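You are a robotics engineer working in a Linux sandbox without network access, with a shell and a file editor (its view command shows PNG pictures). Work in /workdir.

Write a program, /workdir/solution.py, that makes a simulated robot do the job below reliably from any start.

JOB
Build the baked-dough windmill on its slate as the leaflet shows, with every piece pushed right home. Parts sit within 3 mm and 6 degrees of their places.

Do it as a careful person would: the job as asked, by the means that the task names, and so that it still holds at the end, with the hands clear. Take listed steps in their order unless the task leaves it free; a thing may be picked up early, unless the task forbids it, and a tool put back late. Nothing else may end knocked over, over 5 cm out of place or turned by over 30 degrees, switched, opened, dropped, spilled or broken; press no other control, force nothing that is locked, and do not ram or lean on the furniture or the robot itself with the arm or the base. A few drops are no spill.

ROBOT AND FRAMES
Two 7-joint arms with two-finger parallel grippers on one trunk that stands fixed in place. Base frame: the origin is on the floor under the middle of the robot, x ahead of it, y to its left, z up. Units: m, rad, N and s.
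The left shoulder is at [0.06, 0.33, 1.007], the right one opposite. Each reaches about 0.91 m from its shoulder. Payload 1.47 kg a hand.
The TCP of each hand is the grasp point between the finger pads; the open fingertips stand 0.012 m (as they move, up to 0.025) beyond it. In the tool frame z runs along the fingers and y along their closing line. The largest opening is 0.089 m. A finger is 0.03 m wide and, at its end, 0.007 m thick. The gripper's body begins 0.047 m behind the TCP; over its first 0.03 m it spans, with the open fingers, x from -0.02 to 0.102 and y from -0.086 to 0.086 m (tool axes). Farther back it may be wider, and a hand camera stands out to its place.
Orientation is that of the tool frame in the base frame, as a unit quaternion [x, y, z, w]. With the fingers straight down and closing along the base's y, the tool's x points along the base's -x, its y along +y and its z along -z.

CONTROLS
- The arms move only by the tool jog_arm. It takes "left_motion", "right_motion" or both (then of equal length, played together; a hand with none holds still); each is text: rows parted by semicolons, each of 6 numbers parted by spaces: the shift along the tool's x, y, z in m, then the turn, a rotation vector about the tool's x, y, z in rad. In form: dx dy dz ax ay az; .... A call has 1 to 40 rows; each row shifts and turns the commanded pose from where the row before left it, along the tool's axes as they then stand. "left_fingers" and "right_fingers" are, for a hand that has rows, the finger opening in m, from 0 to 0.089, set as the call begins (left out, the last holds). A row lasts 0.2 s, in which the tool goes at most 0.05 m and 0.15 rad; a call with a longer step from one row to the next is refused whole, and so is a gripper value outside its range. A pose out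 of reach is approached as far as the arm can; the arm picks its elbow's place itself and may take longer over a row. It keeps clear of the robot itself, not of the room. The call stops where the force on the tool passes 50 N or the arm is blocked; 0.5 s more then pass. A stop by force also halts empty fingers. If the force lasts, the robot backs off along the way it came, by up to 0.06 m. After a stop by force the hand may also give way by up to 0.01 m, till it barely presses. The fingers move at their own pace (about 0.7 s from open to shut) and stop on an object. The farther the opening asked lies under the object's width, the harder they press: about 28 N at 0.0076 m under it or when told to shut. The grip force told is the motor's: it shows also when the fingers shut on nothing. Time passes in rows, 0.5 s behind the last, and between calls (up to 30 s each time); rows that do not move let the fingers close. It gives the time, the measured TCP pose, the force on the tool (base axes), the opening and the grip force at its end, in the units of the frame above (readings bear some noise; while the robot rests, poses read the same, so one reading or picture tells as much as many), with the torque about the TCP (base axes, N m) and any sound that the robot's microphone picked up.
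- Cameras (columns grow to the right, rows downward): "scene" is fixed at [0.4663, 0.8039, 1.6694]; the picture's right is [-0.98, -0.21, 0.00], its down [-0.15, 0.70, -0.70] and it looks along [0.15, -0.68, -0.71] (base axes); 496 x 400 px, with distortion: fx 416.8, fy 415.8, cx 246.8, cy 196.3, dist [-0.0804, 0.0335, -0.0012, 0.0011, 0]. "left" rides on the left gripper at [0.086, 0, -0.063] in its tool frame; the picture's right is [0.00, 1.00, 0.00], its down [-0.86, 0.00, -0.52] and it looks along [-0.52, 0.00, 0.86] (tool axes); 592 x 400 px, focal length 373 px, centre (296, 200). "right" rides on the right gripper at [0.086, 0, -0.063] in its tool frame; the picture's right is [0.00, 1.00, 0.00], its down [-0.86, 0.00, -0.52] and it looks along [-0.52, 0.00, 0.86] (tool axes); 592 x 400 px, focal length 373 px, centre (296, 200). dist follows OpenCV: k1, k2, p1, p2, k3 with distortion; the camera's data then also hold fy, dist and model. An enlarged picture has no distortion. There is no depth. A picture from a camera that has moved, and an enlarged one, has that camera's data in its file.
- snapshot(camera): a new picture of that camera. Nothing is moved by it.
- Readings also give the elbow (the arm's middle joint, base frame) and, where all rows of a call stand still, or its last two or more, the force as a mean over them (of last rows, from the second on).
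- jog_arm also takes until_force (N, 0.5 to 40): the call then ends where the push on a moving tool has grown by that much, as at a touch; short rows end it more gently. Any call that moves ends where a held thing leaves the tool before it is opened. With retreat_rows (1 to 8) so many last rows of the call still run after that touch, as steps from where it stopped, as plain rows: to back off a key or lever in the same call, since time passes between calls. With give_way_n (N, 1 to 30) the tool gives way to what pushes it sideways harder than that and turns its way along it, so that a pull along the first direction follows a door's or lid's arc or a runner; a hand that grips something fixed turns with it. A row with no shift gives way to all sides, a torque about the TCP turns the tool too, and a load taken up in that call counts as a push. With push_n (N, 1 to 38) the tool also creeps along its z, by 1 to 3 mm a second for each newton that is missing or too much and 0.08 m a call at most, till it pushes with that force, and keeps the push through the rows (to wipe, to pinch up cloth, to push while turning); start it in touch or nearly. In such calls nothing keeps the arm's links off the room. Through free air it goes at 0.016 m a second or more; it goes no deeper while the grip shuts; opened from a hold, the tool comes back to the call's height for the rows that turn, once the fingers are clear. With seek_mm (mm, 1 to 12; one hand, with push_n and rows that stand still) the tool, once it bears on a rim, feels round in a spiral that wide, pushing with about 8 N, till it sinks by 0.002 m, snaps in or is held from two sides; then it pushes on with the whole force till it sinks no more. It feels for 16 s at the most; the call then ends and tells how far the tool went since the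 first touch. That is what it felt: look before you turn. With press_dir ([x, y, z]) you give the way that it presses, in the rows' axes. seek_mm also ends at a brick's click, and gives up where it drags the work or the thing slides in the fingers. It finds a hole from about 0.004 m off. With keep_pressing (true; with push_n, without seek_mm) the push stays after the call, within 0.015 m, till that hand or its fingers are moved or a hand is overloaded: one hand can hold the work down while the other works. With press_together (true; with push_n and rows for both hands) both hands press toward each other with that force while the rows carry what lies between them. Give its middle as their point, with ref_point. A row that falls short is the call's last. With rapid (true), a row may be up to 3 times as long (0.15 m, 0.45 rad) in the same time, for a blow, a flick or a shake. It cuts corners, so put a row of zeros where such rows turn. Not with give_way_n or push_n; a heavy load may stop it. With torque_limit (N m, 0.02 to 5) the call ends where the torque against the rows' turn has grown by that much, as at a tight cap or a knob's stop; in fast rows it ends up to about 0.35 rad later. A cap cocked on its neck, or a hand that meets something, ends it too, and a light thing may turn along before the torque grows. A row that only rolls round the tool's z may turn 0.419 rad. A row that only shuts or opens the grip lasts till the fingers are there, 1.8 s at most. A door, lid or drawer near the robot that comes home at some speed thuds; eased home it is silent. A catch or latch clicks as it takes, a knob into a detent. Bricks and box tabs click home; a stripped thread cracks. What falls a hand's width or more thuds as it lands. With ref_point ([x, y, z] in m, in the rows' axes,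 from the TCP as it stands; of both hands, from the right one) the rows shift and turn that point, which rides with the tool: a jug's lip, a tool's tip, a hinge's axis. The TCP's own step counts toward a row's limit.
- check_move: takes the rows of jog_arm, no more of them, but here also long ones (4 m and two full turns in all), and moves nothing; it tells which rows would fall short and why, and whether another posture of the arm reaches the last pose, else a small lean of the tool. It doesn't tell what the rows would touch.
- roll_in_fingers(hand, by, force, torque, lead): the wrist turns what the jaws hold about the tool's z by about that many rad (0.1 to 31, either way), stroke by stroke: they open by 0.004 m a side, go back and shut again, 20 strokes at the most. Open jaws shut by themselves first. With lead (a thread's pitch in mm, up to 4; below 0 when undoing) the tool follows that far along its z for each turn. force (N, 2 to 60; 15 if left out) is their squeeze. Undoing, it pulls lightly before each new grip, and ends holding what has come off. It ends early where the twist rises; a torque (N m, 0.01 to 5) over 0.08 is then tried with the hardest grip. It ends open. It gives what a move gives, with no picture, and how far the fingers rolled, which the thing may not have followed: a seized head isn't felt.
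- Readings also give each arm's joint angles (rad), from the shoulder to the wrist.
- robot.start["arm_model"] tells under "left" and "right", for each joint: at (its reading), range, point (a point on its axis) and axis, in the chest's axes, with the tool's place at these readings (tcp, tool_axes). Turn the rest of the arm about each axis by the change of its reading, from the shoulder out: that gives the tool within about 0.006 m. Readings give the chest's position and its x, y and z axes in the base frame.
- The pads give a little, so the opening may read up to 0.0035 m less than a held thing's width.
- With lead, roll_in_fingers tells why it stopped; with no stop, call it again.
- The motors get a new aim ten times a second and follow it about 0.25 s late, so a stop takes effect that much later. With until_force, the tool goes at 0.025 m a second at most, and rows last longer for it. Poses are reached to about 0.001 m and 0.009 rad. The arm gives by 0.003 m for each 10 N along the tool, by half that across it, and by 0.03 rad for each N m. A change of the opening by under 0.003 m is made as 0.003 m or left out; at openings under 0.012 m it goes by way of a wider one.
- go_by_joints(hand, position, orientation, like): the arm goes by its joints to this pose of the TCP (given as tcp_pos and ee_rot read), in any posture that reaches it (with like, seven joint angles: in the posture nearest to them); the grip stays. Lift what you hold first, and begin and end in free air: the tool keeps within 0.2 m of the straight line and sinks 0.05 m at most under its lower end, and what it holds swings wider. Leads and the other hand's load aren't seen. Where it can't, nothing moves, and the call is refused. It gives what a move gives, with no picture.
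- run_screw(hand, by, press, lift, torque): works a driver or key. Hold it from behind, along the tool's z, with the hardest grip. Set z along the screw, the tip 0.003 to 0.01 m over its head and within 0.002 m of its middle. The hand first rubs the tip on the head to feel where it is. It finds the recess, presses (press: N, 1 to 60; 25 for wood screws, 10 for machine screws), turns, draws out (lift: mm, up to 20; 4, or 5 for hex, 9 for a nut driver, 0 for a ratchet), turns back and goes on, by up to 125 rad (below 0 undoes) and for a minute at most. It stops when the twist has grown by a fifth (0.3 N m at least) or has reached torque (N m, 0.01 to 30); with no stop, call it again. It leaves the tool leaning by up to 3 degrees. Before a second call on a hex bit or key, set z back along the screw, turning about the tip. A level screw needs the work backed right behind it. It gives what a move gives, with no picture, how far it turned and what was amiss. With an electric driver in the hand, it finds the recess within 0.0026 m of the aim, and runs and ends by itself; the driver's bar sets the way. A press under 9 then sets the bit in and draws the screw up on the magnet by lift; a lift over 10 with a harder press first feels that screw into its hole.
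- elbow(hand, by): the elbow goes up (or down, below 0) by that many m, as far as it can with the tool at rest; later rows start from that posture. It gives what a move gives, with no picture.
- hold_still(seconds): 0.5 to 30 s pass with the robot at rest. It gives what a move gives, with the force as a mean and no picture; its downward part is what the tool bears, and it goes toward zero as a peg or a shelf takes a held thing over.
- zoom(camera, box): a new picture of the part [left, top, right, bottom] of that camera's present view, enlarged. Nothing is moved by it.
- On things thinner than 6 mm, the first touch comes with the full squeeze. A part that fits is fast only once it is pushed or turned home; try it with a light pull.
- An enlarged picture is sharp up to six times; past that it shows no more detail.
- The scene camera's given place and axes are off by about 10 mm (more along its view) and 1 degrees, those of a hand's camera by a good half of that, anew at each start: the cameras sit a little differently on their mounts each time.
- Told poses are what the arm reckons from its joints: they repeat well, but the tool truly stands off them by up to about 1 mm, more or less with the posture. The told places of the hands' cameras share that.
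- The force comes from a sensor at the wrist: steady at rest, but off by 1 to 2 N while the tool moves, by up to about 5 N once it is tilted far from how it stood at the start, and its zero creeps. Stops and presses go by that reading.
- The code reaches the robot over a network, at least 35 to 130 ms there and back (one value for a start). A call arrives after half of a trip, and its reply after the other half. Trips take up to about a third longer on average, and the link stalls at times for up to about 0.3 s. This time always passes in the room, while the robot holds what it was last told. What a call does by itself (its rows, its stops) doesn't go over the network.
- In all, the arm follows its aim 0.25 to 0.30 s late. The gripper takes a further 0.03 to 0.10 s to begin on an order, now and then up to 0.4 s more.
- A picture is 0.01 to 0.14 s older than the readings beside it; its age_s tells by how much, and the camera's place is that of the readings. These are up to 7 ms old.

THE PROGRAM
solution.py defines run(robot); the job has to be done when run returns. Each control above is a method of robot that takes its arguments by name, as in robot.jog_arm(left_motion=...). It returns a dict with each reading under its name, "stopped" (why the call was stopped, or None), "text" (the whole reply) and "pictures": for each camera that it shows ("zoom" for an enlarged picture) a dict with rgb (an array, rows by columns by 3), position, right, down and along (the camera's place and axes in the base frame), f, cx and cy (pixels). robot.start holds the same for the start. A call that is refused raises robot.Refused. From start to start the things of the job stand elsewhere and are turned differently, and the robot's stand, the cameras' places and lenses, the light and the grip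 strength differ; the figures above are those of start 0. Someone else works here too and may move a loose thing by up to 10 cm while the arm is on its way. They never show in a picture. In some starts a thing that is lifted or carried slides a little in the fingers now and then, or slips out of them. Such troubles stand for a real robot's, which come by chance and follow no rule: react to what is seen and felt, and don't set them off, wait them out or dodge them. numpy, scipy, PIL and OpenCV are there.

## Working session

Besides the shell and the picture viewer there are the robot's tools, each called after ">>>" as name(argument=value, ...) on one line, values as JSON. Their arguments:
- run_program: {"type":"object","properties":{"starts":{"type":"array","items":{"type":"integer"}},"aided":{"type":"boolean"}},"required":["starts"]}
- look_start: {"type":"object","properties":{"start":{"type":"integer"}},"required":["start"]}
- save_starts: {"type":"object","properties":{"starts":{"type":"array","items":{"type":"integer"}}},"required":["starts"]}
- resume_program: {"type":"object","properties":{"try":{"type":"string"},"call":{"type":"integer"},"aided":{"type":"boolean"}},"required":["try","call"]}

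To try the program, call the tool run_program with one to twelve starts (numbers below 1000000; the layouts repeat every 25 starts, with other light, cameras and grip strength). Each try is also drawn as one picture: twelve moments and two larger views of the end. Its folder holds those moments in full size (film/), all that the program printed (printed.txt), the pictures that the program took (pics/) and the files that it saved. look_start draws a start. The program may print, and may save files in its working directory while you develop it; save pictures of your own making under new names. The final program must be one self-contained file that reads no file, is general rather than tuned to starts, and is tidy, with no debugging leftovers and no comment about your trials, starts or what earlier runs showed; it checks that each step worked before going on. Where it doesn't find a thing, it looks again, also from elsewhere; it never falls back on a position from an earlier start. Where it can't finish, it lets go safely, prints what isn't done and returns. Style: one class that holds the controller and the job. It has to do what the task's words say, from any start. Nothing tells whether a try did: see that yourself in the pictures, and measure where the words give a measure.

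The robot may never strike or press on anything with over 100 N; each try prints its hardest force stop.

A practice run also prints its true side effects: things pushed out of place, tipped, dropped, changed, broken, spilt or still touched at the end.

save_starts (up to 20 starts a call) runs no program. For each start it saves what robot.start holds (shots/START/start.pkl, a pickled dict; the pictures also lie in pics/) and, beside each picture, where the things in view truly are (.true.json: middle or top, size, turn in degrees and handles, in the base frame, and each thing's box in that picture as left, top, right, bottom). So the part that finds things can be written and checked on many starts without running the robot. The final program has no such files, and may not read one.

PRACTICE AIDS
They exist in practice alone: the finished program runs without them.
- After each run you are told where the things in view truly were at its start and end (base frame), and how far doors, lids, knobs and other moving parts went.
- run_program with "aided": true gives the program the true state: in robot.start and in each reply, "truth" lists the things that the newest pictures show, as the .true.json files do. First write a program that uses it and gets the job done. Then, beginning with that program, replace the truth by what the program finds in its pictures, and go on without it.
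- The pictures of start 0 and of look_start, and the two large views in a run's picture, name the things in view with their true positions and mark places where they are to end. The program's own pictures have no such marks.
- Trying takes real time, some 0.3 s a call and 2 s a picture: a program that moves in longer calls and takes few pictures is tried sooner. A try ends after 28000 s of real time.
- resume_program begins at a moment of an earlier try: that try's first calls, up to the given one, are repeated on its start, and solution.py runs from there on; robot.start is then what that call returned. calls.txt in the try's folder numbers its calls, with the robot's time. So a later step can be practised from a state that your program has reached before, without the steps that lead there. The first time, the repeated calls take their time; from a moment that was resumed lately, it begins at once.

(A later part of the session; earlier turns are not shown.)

```bash
cd /workdir && cat src/e_hunt.py src/f_plan.py
```

```text
# ---------------------------------------------------------------- finding things

# Brightness, redness and yellowness (logarithms) against the dough of the base, with their spreads.
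COLOURS = {'brown': [(-0.2, -0.03, 0.07), (0.55, 0.1, 0.19)], 'gold': [(0.25, -0.26, 0.31), (0.55, 0.11, 0.055)],
           'dark': [(-0.55, -0.05, -0.08), (0.4, 0.12, 0.15)], 'flour': [(0.45, -0.36, 0.21), (0.5, 0.08, 0.055)],
           'slate': [(-0.6, -0.38, 0.1), (0.45, 0.12, 0.11)], 'board': [(0.5, -0.35, 0.21), (0.35, 0.05, 0.05)],
           'wood': [(0.25, -0.19, 0.2), (0.4, 0.07, 0.06)]}
USUAL_DOUGH = np.array([135.0, 80.0, 46.0])
ASPECTS = directions(160).astype(np.float32)
UNKNOWN = 0.4


def tint(rgb, dough):
    red, green, blue = np.moveaxis(np.log((rgb + 5) / (dough + 5)), -1, 0)
    return np.stack([(red + green + blue) / 3, red - green, green - blue - 1.3 * (red - green)], axis=-1)


def colour_match(tints, colour):
    mean, spread = np.array(COLOURS[colour], np.float32)
    return np.exp(-0.25 * length((tints - mean) / spread) ** 3)


def shadow_of(view, others):
    """The part of a picture that the fingers and other things take up."""
    mask = np.zeros(view.size[::-1], np.uint8)
    for form, frame, margin in [*view.screens, *others]:
        local = inv(camera(view)) @ frame
        for body in form.solids if margin >= 0 else ():
            points = apply(local, body.corners)
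            if points[:, 2].min() > 0.01:
                hull = cv2.convexHull(pixels(view, points).round().astype(np.int32))
                cv2.fillConvexPoly(mask, hull, 1)
                cv2.polylines(mask, [hull], True, 1, max(1, round(2 * margin * view.focal / points[:, 2].mean())))
    return mask


def evidence(view, shadow, slack):
    """Maps of a picture, in hundredths above or below not knowing: edges in eight directions, spread by slack pixels, then the colours."""
    if view.maps is None:
        slopes = [cv2.Sobel(view.image, cv2.CV_32F, *axis) / 8 for axis in ((1, 0), (0, 1))]
        across = np.array([length(-np.sin(a) * slopes[0] + np.cos(a) * slopes[1]) for a in np.arange(8, dtype=np.float32) * np.pi / 8])
        contrast = np.maximum(across - np.roll(across, 4, axis=0), 1e-3) / (view.image.mean(axis=2) + 30)
        tints = tint(view.image, np.float32(view.lenses[view.hand].dough))
        edges, colours, view.maps = 1 / (1 + (0.06 / contrast) ** 2), [colour_match(tints, c) for c in COLOURS], []
        for _ in range(4):
            near = [cv2.GaussianBlur(cv2.dilate(e, cv2.getStructuringElement(cv2.MORPH_CROSS, (3, 3))), (0, 0), 0.7) for e in edges]
            view.maps.append(np.int8(100 * (np.array([1.15 * n - 0.4 * cv2.blur(n, (13, 13)) for n in near] + colours) - UNKNOWN)))
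            edges = [cv2.dilate(e, np.ones((2, 2), np.uint8), anchor=(0, 0))[::2, ::2] for e in edges]
            colours = [cv2.resize(c, edges[0].shape[::-1], interpolation=cv2.INTER_AREA) for c in colours]
    level = int(np.clip(np.log2(slack / 1.1), 0, 3))
    clear = np.pad(shadow[::2 ** level, ::2 ** level][1:-1, 1:-1] == 0, 1)
    return view.maps[level] * clear


def looked_up(view, maps, layers, columns, rows):
    scale = np.float32(maps.shape[2] / view.size[0])
    columns, rows = (np.clip((at + np.float32(0.5)) * scale, 0, size - 1).astype(np.int32) for at, size in zip((columns, rows), maps.shape[:0:-1]))
    return maps.take((layers * maps.shape[1] + rows) * maps.shape[2] + columns) * np.float32(0.01)


def spread_over(index, weights, count):
    """A fixed number of picks, each as often as its weight asks."""
    return index[np.searchsorted(np.cumsum(weights) / weights.sum(), (np.arange(count) + 0.5) / count)] if len(index) else np.zeros(count, int)


def aspects(form):
    """For each direction of view: 40 edge points that a shape shows, 16 coloured points, points just along those edges; and the colours."""
    if form.aspects is None:
        rows = []
        for way in ASPECTS:
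            eye = form.middle + 0.3 * way
            edge, face = outline(form, eye, 140), np.flatnonzero(form.normals @ way > 0.1)
            face = spread_over(face, form.normals[face] @ way, 40)
            face = face[~hides(form, form.skin[face], eye)]
            edge, face = spread_over(edge, length(np.cross(form.along[edge], way)) + 1e-6, 40), spread_over(face, np.ones(len(face)), 16)
            points = np.vstack([form.points[edge], form.skin[face], form.points[edge] + MM * form.along[edge]])
            rows.append((np.insert(points, 3, 1, axis=1).T, [8 + list(COLOURS).index(c) for c in form.colours[face]]))
        form.aspects = [np.array(part, kind) for part, kind in zip(zip(*rows), (np.float32, np.int32))]
    return form.aspects


def likeness(view, shadow, form, frames, step):
    """How much a picture speaks for (above zero) or against a shape at each of many poses, good to about a step."""
    points, layers = aspects(form)
    back, marks = np.float32(inv(camera(view))), np.zeros(len(frames))
    lens = np.float32([[view.focal, 0, view.centre[0], 0], [0, view.focal, view.centre[1], 0], [0, 0, 1, 0]]) @ back
    middles = (np.float32(frames).reshape(-1, 4) @ np.float32([*form.middle, 1])).reshape(-1, 4)
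    x, y, depth = lens @ middles.T
    reach = 0.5 * form.radius * view.focal
    shown = np.flatnonzero((depth > 0.05) & (np.minimum(x, y) > -reach) & (x < view.size[0] * depth + reach) & (y < view.size[1] * depth + reach))
    if len(shown):
        maps = evidence(view, shadow, 0.6 * step * view.focal / np.median(depth[shown]))
        for rows in np.array_split(shown, len(shown) // 1000 + 1):
            some = np.float32(frames[rows])
            which = (np.einsum('nij,ni->nj', some[:, :3, :3], np.float32(camera(view)[:3, 3]) - middles[rows, :3]) @ ASPECTS.T).argmax(axis=1)
            x, y, depth = (lens @ some @ points[which]).swapaxes(0, 1)
            x, y = x / depth, y / depth
            slant = np.int32(np.arctan2(y[:, 56:] - y[:, :40], x[:, 56:] - x[:, :40]) * np.float32(8 / np.pi) + np.float32(8.5)) & 7
            found = looked_up(view, maps, np.hstack([slant, layers[which]]), x[:, :56], y[:, :56])
            edges, colours = found[:, :40].mean(axis=1), found[:, 40:].mean(axis=1)
            marks[rows] = 0.4 * edges + 0.2 * colours + 0.4 * np.minimum(edges, colours)
    return marks


def grain(form):
    """The step in which a shape is looked for."""
    return np.clip(form.radius / 7, 4 * MM, 8 * MM)


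def unlike(kind, frames, count, apart):
    """Of many poses, the numbers of the first few of which no two put the piece in nearly the same place."""
    probes = kind.form.middle + kind.form.radius * np.vstack([0 * X, X, Y, Z]) * 0.7
    kept, left, points = [], np.arange(len(frames)), apply(frames, probes)
    while len(left) and len(kept) < count:
        kept.append(left[0])
        twins = apply(frames[left[0]] @ kind.alike, probes)
        near = length(points[left, 0] - twins[0, 0]) < 2 * apart
        near[near] = length(points[left[near], None] - twins).max(axis=2).min(axis=1) < apart
        left = left[~near]
    return np.array(kept)


def search(views, kind, frames, spread, others):
    """The poses, best first with their marks, that grow out of many guesses when they are laid on the pictures."""
    form, step, spread = kind.form, grain(kind.form), np.asarray(spread)
    shadows = [shadow_of(view, others) for view in views]
    for share, count in ((1, 40), (0.5, 16), (0.25, 5)):
        marks = sum(likeness(view, shadow, form, frames, share * step) for view, shadow in zip(views, shadows))
        order = np.argsort(-marks)[:3000]
        order = order[unlike(kind, frames[order], count, step * 1.2)]
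        best = np.float64(frames[order])
        jitter = RANDOM.normal(size=(len(best), 50, 6)) * np.minimum(spread, 0.5 * share * step / np.array([1, 1, 1, *[form.radius] * 3]))
        frames = np.vstack([best, *nudged(best[:, None], apply(best, form.middle[None]), jitter)])
    fits = []
    for frame in best[marks[order] >= marks[order[0]] - 0.4 * abs(marks[order[0]])]:
        middles = np.array([apply(inv(camera(view)) @ frame, form.middle) for view in views])
        nearest = [views[i] for i in np.argsort(middles[:, 2]) if in_picture(views[i], pixels(views[i], middles[i]), -10)][:5]
        reach = np.clip(0.3 * step * views[0].focal / middles[:, 2].mean(), 2.5, 8)
        frame, mark, _ = refine(nearest, form, pose(frame[:3, 3], turn_of(frame)), np.minimum(spread, [3 * MM] * 3 + [0.15] * 3), (reach, 0.7 * reach, 2, 1.5), others)
        fits.append((colouring(nearest, form, frame, others) * mark, frame))
    return sorted(fits, key=lambda fit: -fit[0])


def colours_seen(view, form, frame, others):
    """The picture's colours on the skin of a shape, and the colours that it has there."""
    points = apply(frame, form.skin)
    seen = (unit(camera(view)[:3, 3] - points) * (form.normals @ frame[:3, :3].T)).sum(axis=1) > 0.3
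    seen[seen] = unhidden(view, points[seen], [*view.screens, *others, (form, frame, -0.05 * MM)])
    spots = pixels(view, apply(inv(camera(view)), points[seen]))
    return sampled(view.image, spots) if len(spots) else np.zeros((0, 3)), form.colours[seen]


def colouring(views, form, frame, others):
    """How well the colours fit (0 to 1)."""
    marks = [[0]]
    for view in views:
        rgb, colours = colours_seen(view, form, frame, others)
        marks += [colour_match(tint(rgb[colours == c], view.lenses[view.hand].dough), c) for c in set(colours)]
    return min(1, np.concatenate(marks).mean() / 0.6)


def headings(kind, stance):
    """A stance turned every way about the vertical, as finely as the search needs."""
    folds = max(1, np.sum(kind.alike[:, :3, :3] @ stance[2, :3] @ stance[2, :3] > 0.999))
    count = int(np.ceil(2 * np.pi / folds * length(apply(stance, kind.form.corners - kind.form.middle)[:, :2]).max() / (1.3 * grain(kind.form))))
    return spin(Z, np.arange(count) * 360 / folds / count) @ stance


def likely_spots(views, form, spots, ground, others):
    """Spots, the likeliest first, over which the pictures show edges and the colours of a shape."""
    names, counts = np.unique(form.colours, return_counts=True)
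    layers = [8 + list(COLOURS).index(name) for name in names[counts > 0.2 * counts.sum()]]
    middles, marks, seen = np.column_stack([spots, ground(spots) + min(np.ptp(form.corners[:, 2]) / 2, 0.02)]), 0, 0.7
    for view in views:
        points, shadow = apply(inv(camera(view)), middles), shadow_of(view, others)
        size = np.clip(np.median(np.ptp(form.corners, axis=0)), 0.016, 0.04) * view.focal / max(0.05, np.median(points[:, 2]))
        maps = evidence(view, shadow, size / 5)
        span = (max(3, round(size * maps.shape[2] / view.size[0])),) * 2
        clear = maps.any(axis=0)
        edges, colours = (cv2.blur(np.float32(maps[rows].max(axis=0) + 100 * UNKNOWN) * clear, span) for rows in (slice(8), layers))
        shown = np.minimum(edges / 50, 1) * np.minimum(colours / 70, 1) ** 2
        marks = marks + looked_up(view, (100 * shown * clear)[None], 0, *pixels(view, points).T)
        seen = seen + looked_up(view, 100 * clear[None], 0, *pixels(view, points).T)
    return spots[np.argsort(-marks / seen)[:max(1, np.sum(marks > 0.08 * seen))]]


def lying(form, turns, spots, ground):
    """Poses of a shape, in given turns, resting at the first of some spots."""
    spots = spots[:max(1, 50000 // len(turns))]
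    frames = np.repeat(np.float32(turns @ pose(-form.middle))[:, None], len(spots), axis=1)
    for row in frames:
        feet = apply(row[0], form.feet)
        feet = feet[np.argsort(feet[:, 2])[:max(4, min(24, np.sum(feet[:, 2] < feet[:, 2].min() + 13 * MM)))]]
        row[:, :3, 3] += np.column_stack([spots, (ground(spots[:, None] + feet[:, :2]) - feet[:, 2]).max(axis=1)])
    return frames.reshape(-1, 4, 4)


def on_board(spots):
    return np.full(spots.shape[:-1], TABLE + 0.012)


def spots_within(low, high, step):
    return np.stack(np.meshgrid(*(np.arange(a, b, step) for a, b in zip(low, high)), indexing='ij'), axis=-1)


def find_board(views, around, top):
    """The pale board under everything: its shape and pose."""
    spots = spots_within(around - [0.4, 0.6], around + [0.3, 0.6], 2 * MM)
    pale = seen = 0
    for view in views:
        where = pixels(view, apply(inv(camera(view)), np.insert(spots, 2, top, axis=-1)))
        clear = in_picture(view, where) & (sampled(np.float32(shadow_of(view, [])), where)[..., 0] < 0.5)
        pale = pale + clear * colour_match(tint(sampled(view.image, where), view.lenses[view.hand].dough), 'board')
        seen = seen + clear
    mask = cv2.morphologyEx(np.uint8(pale > 0.35 * seen), cv2.MORPH_OPEN, np.ones((3, 3), np.uint8))
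    _, labels, stats, _ = cv2.connectedComponentsWithStats(mask)
    patches = 1 + np.flatnonzero(stats[1:, cv2.CC_STAT_AREA] > 0.1 * stats[1:, cv2.CC_STAT_AREA].max())
    centre, size, angle = cv2.minAreaRect(np.float32(spots[np.isin(labels, patches)] / MM))
    return shape([block(*np.add(size, 1), (-12, 0), 'board')], spacing=6), pose([*np.multiply(centre, MM), top], Z * angle * DEG)


# ---------------------------------------------------------------- grasps and paths

SPHERE = directions(500)
PLAY = 9
BACK_OFF = at_mm(0, 0, -70)


def holds(kind):
    """The ways to hold a piece: tool poses in its frame, the widths between the pads, costs, and groups that point alike."""
    if kind.holds is None:
        rows, heads, spans = [], [], []
        for grip, angle in product(kind.grips, range(0, 360, 15)):
            low, high = grip.corners.min(axis=0), grip.corners.max(axis=0)
            closing, width = np.eye(3)[grip.axis], (high - low)[grip.axis]
            forward_axis = apply(spin(closing, angle), np.roll(closing, 1))
            frame = grip.turn @ framed((low + high) / 2, np.cross(closing, forward_axis), closing, forward_axis)
            both = [frame @ pose(-Z * 0.018) @ spin(Z, turn) for turn in (0, 180)]
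            fresh = []
            for flip, head in enumerate(both):
                if not any(np.abs(kind.alike @ head - known).max(axis=(1, 2)).min() < 1e-5 and span == width for known, span in zip(heads, spans)):
                    fresh.append((len(heads), flip))
                    heads.append(head)
                    spans.append(width)
            lines = [[0] if c else np.linspace(a, b, int((b - a) / MM) + 1) for a, b, c in zip(low, high, closing)]
            face = apply(inv(frame) @ grip.turn, np.stack(np.meshgrid(*lines), axis=-1).reshape(-1, 3))[:, ::2]
            x, y, z = apply(inv(frame), kind.form.cloud).T
            middle = apply(inv(frame), kind.form.middle)[::2]
            for side in np.array([0, -4, 4, -8, 8, -11, 11, -15, 15]) * MM if fresh else ():
                under = face[np.abs(face[:, 0] - side) < 13 * MM]
                if len(under) < 8:
                    continue
                wider = (np.abs(x - side) < 16.5 * MM) & (np.abs(np.abs(y) - width / 2 - 11 * MM) < 10 * MM)
                deepest = min(z[wider].min(initial=1) - 1.3 * MM, z[np.abs(x - side) < 28 * MM].min() + 50 * MM,
                              under[:, 1].max() - 1.2 * MM, under[:, 1].min() + 24 * MM)
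                for end in deepest - np.array([0, 1.5, 3, 4.5, 6.5, 9, 12, 15]) * MM:
                    patch = under[under[:, 1] < end - MM]
                    if len(patch) >= 6 and end - patch[:, 1].min() > 4.9 * MM:
                        cost = (grip.cost + 0.6 * np.log(max(1, 14 * MM / (end - patch[:, 1].min()))) + 0.4 * np.log(max(1, 6 * MM / length(patch.std(axis=0))))
                                + abs(patch[:, 0].mean() - side) / 0.04 + length(patch.mean(axis=0) - middle) / 0.12)
                        rows += [(number, side * (1 - 2 * flip), end - tip(width), width, cost) for number, flip in fresh]
        group, side, depth, widths, costs = np.array(rows).T
        group, heads = group.astype(int), np.array(heads)
        tools = heads[group] @ pose(np.column_stack([side, 0 * side, depth + 0.018]))
        _, first, group = np.unique(group, return_index=True, return_inverse=True)
        kind.holds = SimpleNamespace(tools=tools, widths=widths, costs=costs, group=group, heads=tools[first], spans=widths[first])
    return kind.holds


def openings(width):
    """The openings (mm) between which the fingers go on a thing of some width."""
    narrow = round(width / MM)
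    return min(89, narrow + PLAY), narrow


def nearness(form, frame, cloud, within=0.03):
    """The least gap between a shape at a pose and a cloud of points."""
    points = apply(inv(frame), cloud)
    points = points[np.all((points > form.corners.min(axis=0) - within) & (points < form.corners.max(axis=0) + within), axis=1)]
    return min(gap_to(body, points).min(initial=within) for body in form.solids)


def effort(arm, tools):
    """How awkward tool poses are for an arm; endless where it cannot reach them."""
    angles, room = posture(arm, tools)
    costs = (np.clip(1 - room / 0.03, 0, 1) + 2 * np.maximum(np.abs(angles[:, 6]) - 2.3, 0) + 0.05 * np.abs(angles[:, 6])
             + 0.2 * np.abs(angles[:, 4]) + np.maximum(0.6 - angles[:, 5], 0) + 2 * np.maximum(angles[:, 3] - 2.4, 0))
    inboard = tools[:, 1, 3] * np.sign(arm.shoulder[1]) < -0.22
    return np.where(at_ease(arm, angles, tools) & (room > 0.006) & (np.abs(angles[:, 6]) < 2.8) & ~inboard, costs, np.inf)


def straight(start, end, stride=0.035):
    """The poses of a straight move, one for each row."""
    turn = turn_of(inv(start) @ end)
    count = max(1, int(np.ceil(max(length((end - start)[:3, 3]) / stride, length(turn) / 0.12))))
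    shares = np.arange(1, count + 1)[:, None] / count
    return pose(shares * (end - start)[:3, 3]) @ start @ pose(turn=shares * turn)


def swing(arm, start, end):
    """The poses on the way that the joints take evenly, kept from sagging."""
    (first, last), _ = posture(arm, np.array([start, end]))
    count = int(np.abs(last - first).max() / 0.1) + 2
    path = forward(arm, first + np.linspace(0, 1, count)[1:, None] * (last - first))[0]
    path[:, 2, 3] = np.maximum(path[:, 2, 3], min(start[2, 3], end[2, 3]))
    path[-1] = end
    return np.vstack([straight(a, b, 0.045) for a, b in zip([start, *path], path)])


def postures_along(arm, angles, path):
    """The postures that an arm takes on a path, or None where it would not keep up."""
    rows = []
    for goal in path:
        angles = follow(arm, follow(arm, angles, goal[None]), goal[None])
        rows.append(angles[0])
    return np.array(rows) if at_ease(arm, np.array(rows), path)[len(rows) // 8:].all() else None


def limbs(arm, angles):
    """Points along the arm from the elbow to the fingers, for rows of joint angles."""
    tools, points, _ = forward(arm, angles)
    joints = np.concatenate([points[:, [3, 5]], apply(tools, [(0, 0, -0.22), (0, 0, -0.04), (0.07, 0, -0.07)])], axis=1)
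    return np.concatenate([joints[:, :-1] + share * np.diff(joints, axis=1) for share in (0.25, 0.5, 0.75, 1)], axis=1)


def crowding(gaps):
    """What it costs to work with so little room."""
    return np.where(gaps > MM, 2 * np.clip(1 - (gaps - MM) / (7 * MM), 0, 1) ** 2, np.inf)


def least_between(one, other):
    """What a hold that serves at two stations costs at the least."""
    return min(99, (one.grips.costs + one.least + other.least).min())


def viewpoints(target, ways, distance):
    """Tool poses whose camera looks at a target along each of some ways, rolled all round."""
    right = unit(np.cross(ways, X + 2 * Z))
    cameras = np.array([framed(target - distance * w, r, np.cross(w, r), w) for w, r in zip(ways, right)])
    return cameras[:, None] @ spin(Z, np.arange(0, 360, 15)) @ inv(CAMERA)


def slanting(heading, degrees):
    """For each direction of view, the cost of being off one that leans from straight down toward a heading."""
    return 4 * np.arccos(SPHERE @ apply(spin(Z, heading) @ spin(Y, -degrees), -Z))


def nearest_alike(kind, frame, wanted):
    """Of the poses in which a piece looks the same, the one that is turned most like a wanted one."""
    frames = frame @ kind.alike
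    return frames[np.einsum('nij,ij->n', frames[:, :3, :3], wanted[:3, :3]).argmax()]


def offset(kind, frame, wanted):
    """How far (m) and by what angle a piece is off a wanted pose."""
    frame = nearest_alike(kind, frame, wanted)
    angle = length(turn_of(inv(wanted) @ frame)) if len(kind.alike) < 24 else np.arccos(min(1, frame[:3, 2] @ wanted[:3, 2]))
    return length(apply(frame, kind.form.middle) - apply(wanted, kind.form.middle)), angle
```

```bash
cd /workdir && sed -n 1,470p src/g_main.py
```

```text
# ---------------------------------------------------------------- the job

HANDS = ('left', 'right')
OTHER = {'left': 'right', 'right': 'left'}
SIDE = {'left': 1, 'right': -1}
PARKED = {hand: pose([0.36, 0.5 * side, 1.08], Z * side * 25 * DEG) @ spin(Y, -20) @ spin(X, 180) for hand, side in SIDE.items()}
ABOVE_ALL = TABLE + 0.1
HOVER = 18 * MM
LIFT = 30 * MM
FOUND = 0.3
TRIES = 10
TIPPING = 0.9
SWEEP = 0.165
IN_SLOTS = 66 * MM
FLAT = np.array([5 * MM, 5 * MM, 0.25 * MM, 0.003, 0.003, 0.3])
NEARLY = np.array([1.5 * MM, 1.5 * MM, 0.25 * MM, 0.005, 0.005, 0.03])
FREE = np.array([5 * MM, 5 * MM, 2 * MM, 0.2, 0.2, 0.3])
IN_HAND = np.array([1.5 * MM, 0.4 * MM, 1.5 * MM, 0.008, 0.012, 0.015])
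SLID = np.array([5 * MM, 0.3 * MM, 5 * MM, 0.01, 0.15, 0.02])
MISTOLD = np.array([2.5 * MM, 2.5 * MM, 2 * MM, 0.004, 0.004, 0.007])
SEATED = np.array([MM, MM, 0.3 * MM, 0.003, 0.003, 0.02])
HUNG = np.array([1.5 * MM, 1.5 * MM, 1.5 * MM, 0.015, 0.015, 0.015])
LOOSE = np.array([3 * MM, 3 * MM, 3 * MM, 0.015, 0.015, 0.03])
DITHER = 0.7 * MM * np.array([0 * X, 0 * X, X, -X, Y, -Y])
PLAINEST_FIRST = ('gallery deck', 'dark sail', 'roof', 'large storey', 'medium storey', 'small storey', 'light sail', 'two-window wall',
                  'door wall', 'one-window wall', 'picket fence', 'wheat sheaf', 'axle', 'hub cap', 'flour sack', 'doorstep', 'finial')


class Windmill:
    """Drives both arms and builds the mill. A step that goes wrong raises RuntimeError and is tried anew."""

    def __init__(self, robot):
        self.robot, self.now = robot, robot.start
        self.arms = {hand: arm_model(robot.start, hand) for hand in HANDS}
        self.lenses = {hand: SimpleNamespace(mount=np.eye(4), shift=np.zeros(3), dough=USUAL_DOUGH, focal=robot.start['pictures'][hand]['f'])
                       for hand in HANDS}
        self.kit = kit()
        self.base, self.rack, self.board = self.thing('base'), self.thing('rack'), self.thing('board')
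        self.pieces = [self.thing(name) for name, *_ in leaflet()]
        self.built, self.reserved = [self.base], np.zeros((0, 2))

    def thing(self, name):
        kind = self.kit.get(name)
        return SimpleNamespace(name=name, kind=kind, form=kind and kind.form, frame=None, mark=0, studied=False, hand=None, grasp=None, width=None)

    # ------------------------------------------------------------ the room

    def things(self, *but):
        return [t for t in (self.board, self.rack, self.base, *self.pieces) if t.frame is not None and not any(t is b for b in but)]

    def supports(self):
        return [t for t in (self.board, self.rack, self.base) if t.frame is not None]

    def load(self, hand):
        return next((t for t in self.pieces if t.hand == hand), None)

    def middle(self, thing):
        return apply(thing.frame, thing.form.middle)

    def cloud(self, *but):
        return np.vstack([np.zeros((0, 3))] + [apply(t.frame, t.form.cloud) for t in self.things(*but)])

    def screens(self, *but):
        """What may hide a thing from a camera."""
        return [(t.form, t.frame, -0.7 * MM if t is self.board or t is self.rack or t is self.base else MM) for t in self.things(*but)]

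    def ground(self, spots):
        """The height of the table, board, rack or base at spots."""
        heights = np.full(spots.shape[:-1], TABLE)
        for top in self.supports():
            half = top.form.corners.max(axis=0)[:2] - 2 * MM
            over = np.all(np.abs((spots - top.frame[:2, 3]) @ top.frame[:2, :2]) < half, axis=-1)
            heights = np.where(over, np.maximum(heights, top.frame[2, 3]), heights)
        return heights

    def back(self):
        """How far ahead the leaflet's stand may begin."""
        return max([apply(t.frame, t.form.corners)[:, 0].max() for t in self.supports()], default=0.8) + 15 * MM

    def headroom(self, form, frame):
        """The room that a shape leaves to the ground (counted twice) and to the leaning leaflet."""
        corners = apply(frame, form.corners)
        return min(2 * (corners[:, 2] - self.ground(corners[:, :2])).min(), (self.back() + 0.27 * (corners[:, 2] - TABLE) - corners[:, 0]).min())

    # ------------------------------------------------------------ moving

    def tool(self, hand):
        return pose(self.now[hand + '_tcp_pos'] + self.lenses[hand].shift, Rotation.from_quat(self.now[hand + '_ee_rot']).as_rotvec())

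    def angles(self, hand):
        return np.array([self.now[hand + '_joint angles']])

    def opening(self, hand):
        return self.now[hand + '_opening']

    def move(self, hand, path=(), opening=None, rest=2, **options):
        """Leads a hand through poses, one a row; tells whether it got to their end without a stop."""
        poses = [self.tool(hand), *path]
        poses = np.array(poses + poses[-1:] * rest)
        steps = inv(poses[:-1]) @ poses[1:]
        rows = [' '.join(f'{value:.6f}' for value in row) for row in np.column_stack([steps[:, :3, 3], turn_of(steps)])]
        if opening is not None:
            options[hand + '_fingers'] = float(np.clip(opening, 0, 0.089))
        for first in range(0, len(rows), 40):
            self.now = self.robot.jog_arm(**{hand + '_motion': '; '.join(rows[first:first + 40])}, **options)
            if self.now['stopped']:
                break
        load = self.load(hand)
        if load:
            load.frame = self.tool(hand) @ load.grasp
            if not self.gripping(hand):
                load.hand, place = None, self.middle(load)
                load.frame = shifted(load.frame, Z * (self.ground(place[:2]) + 0.01 - place[2]))
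                self.lose(load, 'slipped out')
        return not self.now['stopped']

    def glide(self, hand, goal, stride=0.02, **options):
        return self.move(hand, straight(self.tool(hand), goal, stride), **options)

    def gripping(self, hand):
        return self.now[hand + '_finger_force'] > 2

    def room_at(self, hand, tools, opening):
        """For each tool pose in turn: the clearance of the hand with its load, and their lowest point."""
        load, spans = self.load(hand), [round(value / MM) for value in (self.opening(hand), opening or self.opening(hand))]
        cloud = self.cloud(load)
        for tool in tools:
            bodies = [(gripper(max(spans), min(spans)), tool)] + ([(load.form, tool @ load.grasp)] if load else [])
            yield (min(min(nearness(*body, cloud), self.headroom(*body)) for body in bodies),
                   min(apply(frame, form.corners)[:, 2].min() for form, frame in bodies))

    def apart(self, hand, postures):
        """Which postures keep an arm well away from the other."""
        other = limbs(self.arms[OTHER[hand]], self.angles(OTHER[hand]))[0]
        return length(limbs(self.arms[hand], postures)[:, :, None] - other).min(axis=(1, 2)) > 0.17

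    def ways(self, hand, goal, opening):
        """Paths to a pose that keep clear of all things, the shortest first: straight, or up, across and down."""
        arm, ends = self.arms[hand], (self.tool(hand), goal)
        rooms = [room for room, _ in self.room_at(hand, ends, opening)]
        if length((goal - ends[0])[:3, 3]) < 0.08 and length(turn_of(inv(ends[0]) @ goal)) < 0.5:
            if all(room > min(*rooms, 0.02) - 2 * MM for room, _ in self.room_at(hand, straight(*ends, 0.01), opening)):
                yield straight(*ends)
        shifts = np.array([(-back, 0, up) for up in (0, 0.03, 0.06, 0.1, 0.15, 0.2, 0.26) for back in (0, 0.05, 0.12)])
        vias = [shifted(end, shifts) for end in ends]
        reached = [np.flatnonzero(np.isfinite(effort(arm, via)) | (length(shifts) == 0)) for via in vias]

        @lru_cache(maxsize=None)
        def open_exit(end, index):
            path = straight(ends[end], vias[end][index], 0.012)
            needs = np.minimum(0.02, min(rooms[end], 3 * MM) - MM + 0.25 * length((path - ends[end])[:, :3, 3]))
            found = list(self.room_at(hand, path, opening))
            return all(room > need for (room, _), need in zip(found, needs)) and found[-1][0] > 0.02 and found[-1][1] > ABOVE_ALL

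        for first, last in sorted(product(*reached), key=lambda pair: np.abs(shifts[list(pair)]).sum()):
            if open_exit(0, first) and open_exit(1, last):
                across = swing(arm, vias[0][first], vias[1][last])
                fine = np.vstack([straight(a, b, 0.02) for a, b in zip(across, across[1:])] + [across[:1]])
                if all(room > 0.02 and low > ABOVE_ALL - 0.01 for room, low in self.room_at(hand, fine[RANDOM.permutation(len(fine))], opening)):
                    yield np.vstack([straight(ends[0], vias[0][first]), [vias[0][first]], across, [vias[1][last]], straight(vias[1][last], goal, 0.025)])

    def reach(self, hand, goal, opening=None):
        """Takes a hand to a pose if there is a way; tells whether there was."""
        for path in islice(self.ways(hand, goal, opening), 8):
            postures = postures_along(self.arms[hand], self.angles(hand), path)
            if postures is not None and self.apart(hand, postures).all():
                if not self.move(hand, path, opening) or length((self.tool(hand) - goal)[:3, 3]) > 0.015:
                    raise RuntimeError(f'the {hand} arm was held up on its way')
                return True
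        return False

    def travel(self, hand, goal, opening=None):
        if not self.reach(hand, goal, opening):
            self.park(OTHER[hand])
            self.park(hand)
            if not self.reach(hand, goal, opening):
                raise RuntimeError(f'there is no way for the {hand} hand')

    def drift(self, hand):
        return np.abs(posture(self.arms[hand], self.tool(hand)[None])[0] - self.angles(hand)).max()

    def park(self, hand):
        """Takes a hand out of the way, with its elbow up."""
        goal = PARKED[hand]
        away = length((self.tool(hand) - goal)[:3, 3]) > 0.02
        if away and self.base.frame is not None and self.reach(hand, goal):
            away = False
        elif away and self.tool(hand)[2, 3] < 1:
            self.glide(hand, shifted(self.tool(hand), [-0.03, 0, 1.03 - self.tool(hand)[2, 3]]))
        if away or self.drift(hand) > 0.2:
            self.now = self.robot.go_by_joints(hand=hand, position=(goal[:3, 3] - self.lenses[hand].shift).tolist(),
                                               like=posture(self.arms[hand], goal[None])[0][0].tolist(),
                                               orientation=Rotation.from_matrix(goal[:3, :3]).as_quat().tolist())

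    # ------------------------------------------------------------ looking

    def look(self, hand, target=None, field=0.1):
        """A picture from a hand; with a target, enlarged to about that field (m from top to bottom) around it."""
        lens, whole = self.lenses[hand], np.array([592, 400])
        if target is None:
            picture = self.robot.snapshot(camera=hand)['pictures'][hand]
        else:
            point = apply(inv(self.tool(hand) @ CAMERA @ lens.mount), target)
            half = whole * np.clip(field * lens.focal / point[2] / whole[1], 0.17, 1) / 2
            centre = np.clip(whole / 2 + lens.focal * point[:2] / point[2], half, whole - half)
            picture = self.robot.zoom(camera=hand, box=np.rint([*(centre - half), *(centre + half)]).astype(int).tolist())['pictures']['zoom']
        view = view_of(picture, hand, self.tool(hand)[:3, 3], self.opening(hand), self.lenses)
        view.screens.append((gripper(*[round(self.opening(OTHER[hand]) / MM)] * 2), self.tool(OTHER[hand]), 2 * MM))
        return view

    def aim(self, hand, points, distance, costs, wrist=None, but=()):
        """Brings a hand's camera to see points, from the cheapest direction that is free; tells whether there was one."""
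        arm, target = self.arms[hand], np.mean(points, axis=0)
        ways = np.flatnonzero(costs < 3.5)
        tools = viewpoints(target, SPHERE[ways], distance)
        flat = tools.reshape(-1, 4, 4)
        postures, _ = posture(arm, flat)
        turning = 0.1 * np.abs(postures - self.angles(hand)).sum(axis=1) if wrist is None else 1.5 * np.abs(postures[:, 6] - wrist)
        fit = (apply(flat, gripper(89, 89).corners)[..., 2].min(axis=1) > ABOVE_ALL + 0.005) & self.apart(hand, postures)
        totals = np.where(fit, effort(arm, flat) + turning, np.inf).reshape(len(ways), -1) + costs[ways, None]
        screens = self.screens(*but) + [(gripper(*[round(self.opening(OTHER[hand]) / MM)] * 2), self.tool(OTHER[hand]), 0)]
        for row, way in zip(totals, SPHERE[ways]):
            if row.min() < totals.min() + 4:
                row += 4 * np.mean(np.any([hides(form, apply(inv(frame), points), apply(inv(frame), target - distance * way), margin)
                                           for form, frame, margin in screens], axis=0))
        order = np.argsort(totals, axis=None)[:min(400, np.isfinite(totals).sum())]
        clear = (tool for tool, (room, _) in zip(flat[order], self.room_at(hand, flat[order], 0.089)) if room > 0.025)
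        return any(self.reach(hand, tool, None if self.load(hand) else 0.089) for tool in islice(clear, 0, 40, 8))

    def overview(self, hand, target, heading=0, slant=0, distance=0.33, wrist=0):
        """A list of one picture of a place, or of none where the hand cannot get it in view."""
        return [self.look(hand)] if self.aim(hand, [target], distance, slanting(heading, slant), wrist, self.things()) else []

    def find_base(self):
        """Finds the base in a picture from high up. Its slots look much the same turned about, so it is tried that way too."""
        kind, spread = self.base.kind, [8 * MM, 8 * MM, 10 * MM, 0.015, 0.015, 0.1]
        twins = [np.eye(4), spin(Z, 180), pose(2 * TOWER) @ spin(Z, 180), pose(2 * TOWER)]
        for hand, target in (('left', (0.64, 0.03)), ('right', (0.64, -0.1)), ('left', (0.55, 0.25)), ('right', (0.55, -0.3))):
            self.park(OTHER[hand])
            views = [] if self.load(hand) else self.overview(hand, np.array([*target, TABLE]), distance=0.48)
            if views:
                spots = spots_within(np.subtract(target, 0.25), np.add(target, 0.25), grain(kind.form)).reshape(-1, 2)
                frames = lying(kind.form, headings(kind, np.eye(4)), likely_spots(views, kind.form, spots, on_board, []), on_board)
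                best = search(views, kind, frames, spread, [])[0][1]
                mark, frame = max((search(views, kind, (best @ twin)[None], spread, [])[0] for twin in twins), key=lambda fit: fit[0])
                if mark > 0.2:
                    return self.base_at(levelled(frame, TABLE + 0.034))
        raise RuntimeError('the base is not to be seen')

    def check_base(self):
        """Takes the place of the base anew, looking far and wide if it is not about where it was."""
        hand = 'right' if self.load('left') else 'left'
        for lost in (False, True):
            if lost:
                self.find_base()
            self.park(OTHER[hand])
            views = [view for heading in (-70, 70) for view in self.overview(hand, self.base.frame[:3, 3], heading, 20)]
            frame, self.base.mark, _ = refine(views, self.base.form, self.base.frame, FLAT, (24, 12, 8, 5, 3, 2), self.screens(self.base))
            if self.base.mark > FOUND:
                return self.base_at(levelled(frame, self.base.frame[2, 3]))
        raise RuntimeError('the base does not look as it should')

    def base_at(self, frame):
        """Notes a new pose of the base, and takes what is built on it along."""
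        for thing in self.built[1:]:
            thing.frame = frame @ inv(self.base.frame) @ thing.frame
        self.base.frame = frame

    def calibrate(self, hand):
        """Finds from the base and the fingers how a camera truly sits and how it shows the dough."""
        start, form, lens = self.base.frame, self.base.form, self.lenses[hand]
        views = [view for wrist in (-1.3, 0, 1.3) for view in self.overview(hand, start[:3, 3], distance=0.31, wrist=wrist)]
        spread = np.concatenate([[8 * MM] * 3, [0.015] * 3, [10 * MM, 10 * MM, 2 * MM, 0.002, 0.002, 0.05], *[[0.5 * MM] * 3 + [0.001] * 3] * len(views)])

        def placing(numbers):
            back, frame = inv(pose(numbers[:3], numbers[3:6])), nudged(start, start[:3, 3], numbers[6:12])
            slips = numbers[12:].reshape(-1, 2, 3)
            return [back @ inv(view.told @ pose(*slip)) @ frame for view, slip in zip(views, slips)] + [back @ inv(CAMERA)] * len(views)

        numbers, frame = np.zeros(len(spread)), start
        for reaches, own in (((32, 12, 8, 6), []), ((5, 3, 2), []), ((8, 6, 4, 3), views), ((2, 1.5), views)):
            seen = [sighting(view, form, frame, view.screens) for view in views]
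            numbers = adjust(seen + [finger_sighting(view) for view in own], placing, spread, reaches, numbers)
            lens.mount, frame = pose(numbers[:3], numbers[3:6]), nudged(start, start[:3, 3], numbers[6:12])
        self.base.mark = agreement(seen, placing(numbers))[0]
        if len(views) < 2 or self.base.mark < FOUND:
            lens.mount = np.eye(4)
            raise RuntimeError(f'the {hand} camera does not show the base where it should be')
        lens.dough = np.median(np.vstack([rgb[colours == 'brown'] for rgb, colours in (colours_seen(v, form, frame, []) for v in views)]), axis=0)
        if hand == HANDS[0]:
            self.base_at(levelled(frame, start[2, 3]))
        lens.shift = (self.base.frame - frame)[:3, 3]
        views[1].told = shifted(views[1].told, lens.shift)
        return views[1:2]

    def scan(self, hand):
        """Pictures of a hand's half of the board, from above and from aslant."""
        side, views = SIDE[hand], []
        for back, out, heading, slant in ((0.19, 0.08, 0, 0), (0.1, 0.3, 60, 45), (0, 0.31, 0, 0), (0.18, 0.35, 0, 0), (0.12, 0.27, -70, 45)):
            views += self.overview(hand, self.base.frame[:3, 3] + [-back, out * side, -0.02], heading * side, slant)
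        self.park(hand)
        return views

    def survey(self):
        """Calibrates both cameras and finds everything."""
        views = []
        for hand in HANDS:
            self.park(hand)
        self.find_base()
        for hand in HANDS:
            views += self.calibrate(hand) + self.scan(hand)
        self.board.form, self.board.frame = find_board(views, self.base.frame[:2, 3], TABLE + 0.012)
        self.find_rack(views)
        self.find_pieces(views)
        self.tell_apart(*self.pieces[:2])

    def find_rack(self, views):
        kind, spots = self.rack.kind, self.spots(grain(self.rack.form))
        self.rack.frame = None
        spots = spots[np.all([np.isclose(self.ground(spots + 0.08 * way), on_board(spots)) for way in SPHERE[240:260, :2]], axis=0)]
        frames = lying(kind.form, headings(kind, np.eye(4)), spots, on_board)
        self.rack.frame = levelled(search(views, kind, frames, FLAT, self.screens() + [(self.base.form, self.base.frame, MM)])[0][1], TABLE + 0.026)

    def find_pieces(self, views):
        for thing in sorted(self.pieces, key=lambda t: PLAINEST_FIRST.index(t.name)):
            usual = {'doorstep': thing.kind.stances, 'axle': [upright(X)]}.get(thing.name, [np.eye(4)])
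            self.hunt(thing, views, usual, self.spots(grain(thing.form)))

    def spots(self, step, around=None, within=np.inf):
        """A grid over the board and the table beside it."""
        corners = apply(self.board.frame, self.board.form.corners)[:, :2]
        spots = spots_within(corners.min(axis=0) - [0.05, 0.1], corners.max(axis=0) + [0.03, 0.1], step).reshape(-1, 2)
        return spots if around is None else spots[length(spots - around[:2]) < within]

    def hunt(self, thing, views, stances, spots):
        """Finds a piece that lies in one of some stances, or stands in the rack, at one of some spots."""
        kind, others = thing.kind, self.screens(thing)
        spots = likely_spots(views, kind.form, spots, self.ground, others)
        racked = np.isclose(self.ground(spots), self.rack.frame[2, 3])
        turns, fits = np.vstack([headings(kind, stance) for stance in stances]), []
        loose = spots if thing.frame is not None else spots[~racked]
        if len(loose):
            fits += search(views, kind, lying(kind.form, turns, loose, self.ground), FREE if len(stances) > 1 else FLAT, others)
        if kind.sunk is not None and racked.any():
            frames = lying(kind.form, headings(kind, np.eye(4)), spots[racked], self.ground)
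            frames[:, 2, 3] = self.rack.frame[2, 3] - kind.sunk * MM
            fits += search(views, kind, frames, FLAT, others)
        thing.mark, thing.frame = max(fits, key=lambda fit: fit[0], default=(0, pose([*spots[0], TABLE])))
        return thing.mark > FOUND

    def hand_for(self, place):
        return 'left' if place[1] > 0 else 'right'

    def study(self, thing, field):
        """Pictures of the place of a piece from three sides."""
        place = self.middle(thing)
        hand, views = self.hand_for(place), []
        self.park(OTHER[hand])
        for heading, slant in ((70, 45), (0, 0), (-70, 45)):
            if self.aim(hand, [place], 0.28, slanting(heading, slant), but=[thing]):
                views.append(self.look(hand, place, field))
        return views

    def tell_apart(self, one, other):
        """Looks two pieces of the same outline in the face, and swaps them if they were taken for each other."""
        margin = 0
        for thing, rival in ((one, other), (other, one)):
            hand, costs = self.hand_for(self.middle(thing)), 4 * np.abs(np.abs(SPHERE @ thing.frame[:3, 1]) - 0.7) + 4 * (SPHERE[:, 2] + 0.7) ** 2
            if self.aim(hand, apply(thing.frame, box(40, 8, (10, 40)) * MM), 0.28, costs, but=[thing]):
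                views = [self.look(hand, self.middle(thing), 0.15)]
                own, swapped = (refine(views, t.form, thing.frame, NEARLY, (4, 2), self.screens(thing))[1] for t in (thing, rival))
                margin += own - swapped
        if margin < 0:
            one.frame, other.frame = other.frame, one.frame

    def seek(self, thing):
        """Finds a piece anew: where it was, then near there, then anywhere."""
        kind = thing.kind
        for within in (0, 0.14, np.inf):
            last = thing.frame
            if within:
                views = self.study(thing, 0.32) if within < 1 else self.scan('left') + self.scan('right')
                if within > 1:
                    self.find_rack(views)
                self.hunt(thing, views, kind.stances, self.spots(grain(kind.form), self.middle(thing), within))
            views, place, others = self.study(thing, 0.2), self.middle(thing), self.screens(thing)
            if views:
                frame, mark, _ = refine(views, kind.form, thing.frame, NEARLY, (5, 3, 2, 1.5), others)
                fits = [(mark * colouring(views, kind.form, frame, others) + 0.08, frame)]
                for stances, bonus in (([np.eye(4)], 0.06), (kind.stances, 0.03), (list(map(upright, directions(60))), 0)):
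                    self.hunt(thing, views, stances, self.spots(grain(kind.form) * 0.7, place, 0.025))
                    fits.append((thing.mark + bonus, thing.frame))
                thing.mark, thing.frame = max(fits, key=lambda fit: fit[0])
                thing.studied = thing.mark > FOUND
                if thing.studied:
                    return
            thing.frame = last
        raise RuntimeError(f'the {thing.name} is not to be seen')

    def settled(self, thing):
        """The pose of a piece; where it nearly rests flat or stands in a hole, made so."""
        kind, frame = thing.kind, thing.frame
        ups = (np.array([np.eye(4), *kind.stances])[:, None] @ kind.alike)[..., 2, :3].reshape(-1, 3) @ frame[:3, :3].T
        up = ups[ups[:, 2].argmax()]
        frame = nudged(frame, self.middle(thing), np.append(np.zeros(3), turn_of(upright(up))))
        feet = apply(frame, kind.form.feet)
        lifts = [(self.ground(feet[:, :2]) - feet[:, 2]).max()]
        if kind.sunk is not None and frame[2, 2] > 0.999:
            lifts.append(self.ground(frame[:2, 3]) - kind.sunk * MM - frame[2, 3])
        lift = min(lifts, key=abs)
        return shifted(frame, Z * lift) if up[2] > np.cos(6 * DEG) and abs(lift) < 4 * MM else thing.frame

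    def spot(self, thing, views):
        """Checks in new pictures that a piece is where it was, and takes its place from them."""
        frame, mark, count = refine(views, thing.form, self.settled(thing), NEARLY, (7, 5, 3, 2), self.screens(thing))
        if mark > FOUND:
            thing.frame = frame
        elif count > 30 and (mark < FOUND / 2 or not thing.studied):
            self.lose(thing, 'does not show where it was')

    def lose(self, thing, trouble):
        thing.mark, thing.studied = 0, False
        raise RuntimeError(f'the {thing.name} {trouble}')

    def register(self, views, about, things, leeways, sweep, last=None):
        """Fits the mill, and things that each have some leeway, to pictures from one hand and then from the other.

        Gives how the mill seems moved to the first hand, the things' poses, marks for the mill and for each thing, and
        the fitted numbers, from which a later fit may go on.
        """
        mill = [t for t in self.built if not any(t is thing for thing in things)]
        pivots, sizes, spread = [], [], [MISTOLD, 1.3 * MISTOLD]
        for thing, leeway in zip(things, leeways):
            pivots.append(framed(self.middle(thing), *self.tool(thing.hand)[:3, :3].T) if thing.hand else pose(self.middle(thing)))
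            squash = min(1, self.opening(thing.hand) / thing.width) if thing.hand else 1
            sizes.append(np.array([squash ** -0.3, squash, squash ** -0.3, 1]))
            lever = min(1, thing.form.radius / 0.045) ** 1.5 if thing.hand else 1
            spread += [leeway[:3], leeway[3:] * lever, 0.006 + (1 - squash) * np.array([0.15, 0.3])]
        spread = np.concatenate(spread)

        def placed(numbers, sized=True):
            moved = nudged(np.eye(4), about, numbers[:6])
            return [moved] + [(pivot if thing.hand else moved @ pivot) @ pose(row[:3], row[3:6])
                              @ (np.diag(size + [row[6], row[7], row[6], 0]) if sized else np.eye(4)) @ inv(pivot) @ thing.frame
                              for thing, row, pivot, size in zip(things, numbers[12:].reshape(-1, 8), pivots, sizes)]

        def cameras(numbers):
            return [camera(view) if view.hand == views[0].hand else nudged(camera(view), about, numbers[6:12]) for view in views]

        def placing(numbers):
            backs = inv(np.array(cameras(numbers)))
            return [back @ frame for frame in placed(numbers) for back in backs]

        numbers = expected = last.numbers if last else np.zeros(len(spread))
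        for reaches, together in (((28, 6), True), ((sweep, 6, 4), False), ((3, 2, 2), False))[bool(last):]:
            moved, *frames = placed(numbers)
            posed = [(t, moved @ t.frame) for t in mill] + list(zip(things, placed(numbers, False)[1:]))
            rest = self.screens(*self.built, *things)
            seen = [[] for _ in range(1 + len(things))]
            for view, eye in zip(views, cameras(numbers)):
                back = camera(view) @ inv(eye)
                screens = [(form, frame if form is view.screens[0][0] else back @ frame, margin) for form, frame, margin in view.screens + rest]
                sights = [sighting(view, t.form, back @ frame, screens + [(u.form, back @ f, -0.7 * MM if u is self.base else 0.5 * MM) for u, f in posed if u is not t])
                          for t, frame in posed]
                joined = [i for i, (t, _) in enumerate(posed) if i < len(mill) or (together and not t.hand)]
                seen[0].append(merged(view, [(sights[i], posed[i][0].frame) for i in joined]))
                for i in range(len(mill), len(posed)):
                    seen[1 + i - len(mill)].append(merged(view, []) if i in joined else sights[i])
```

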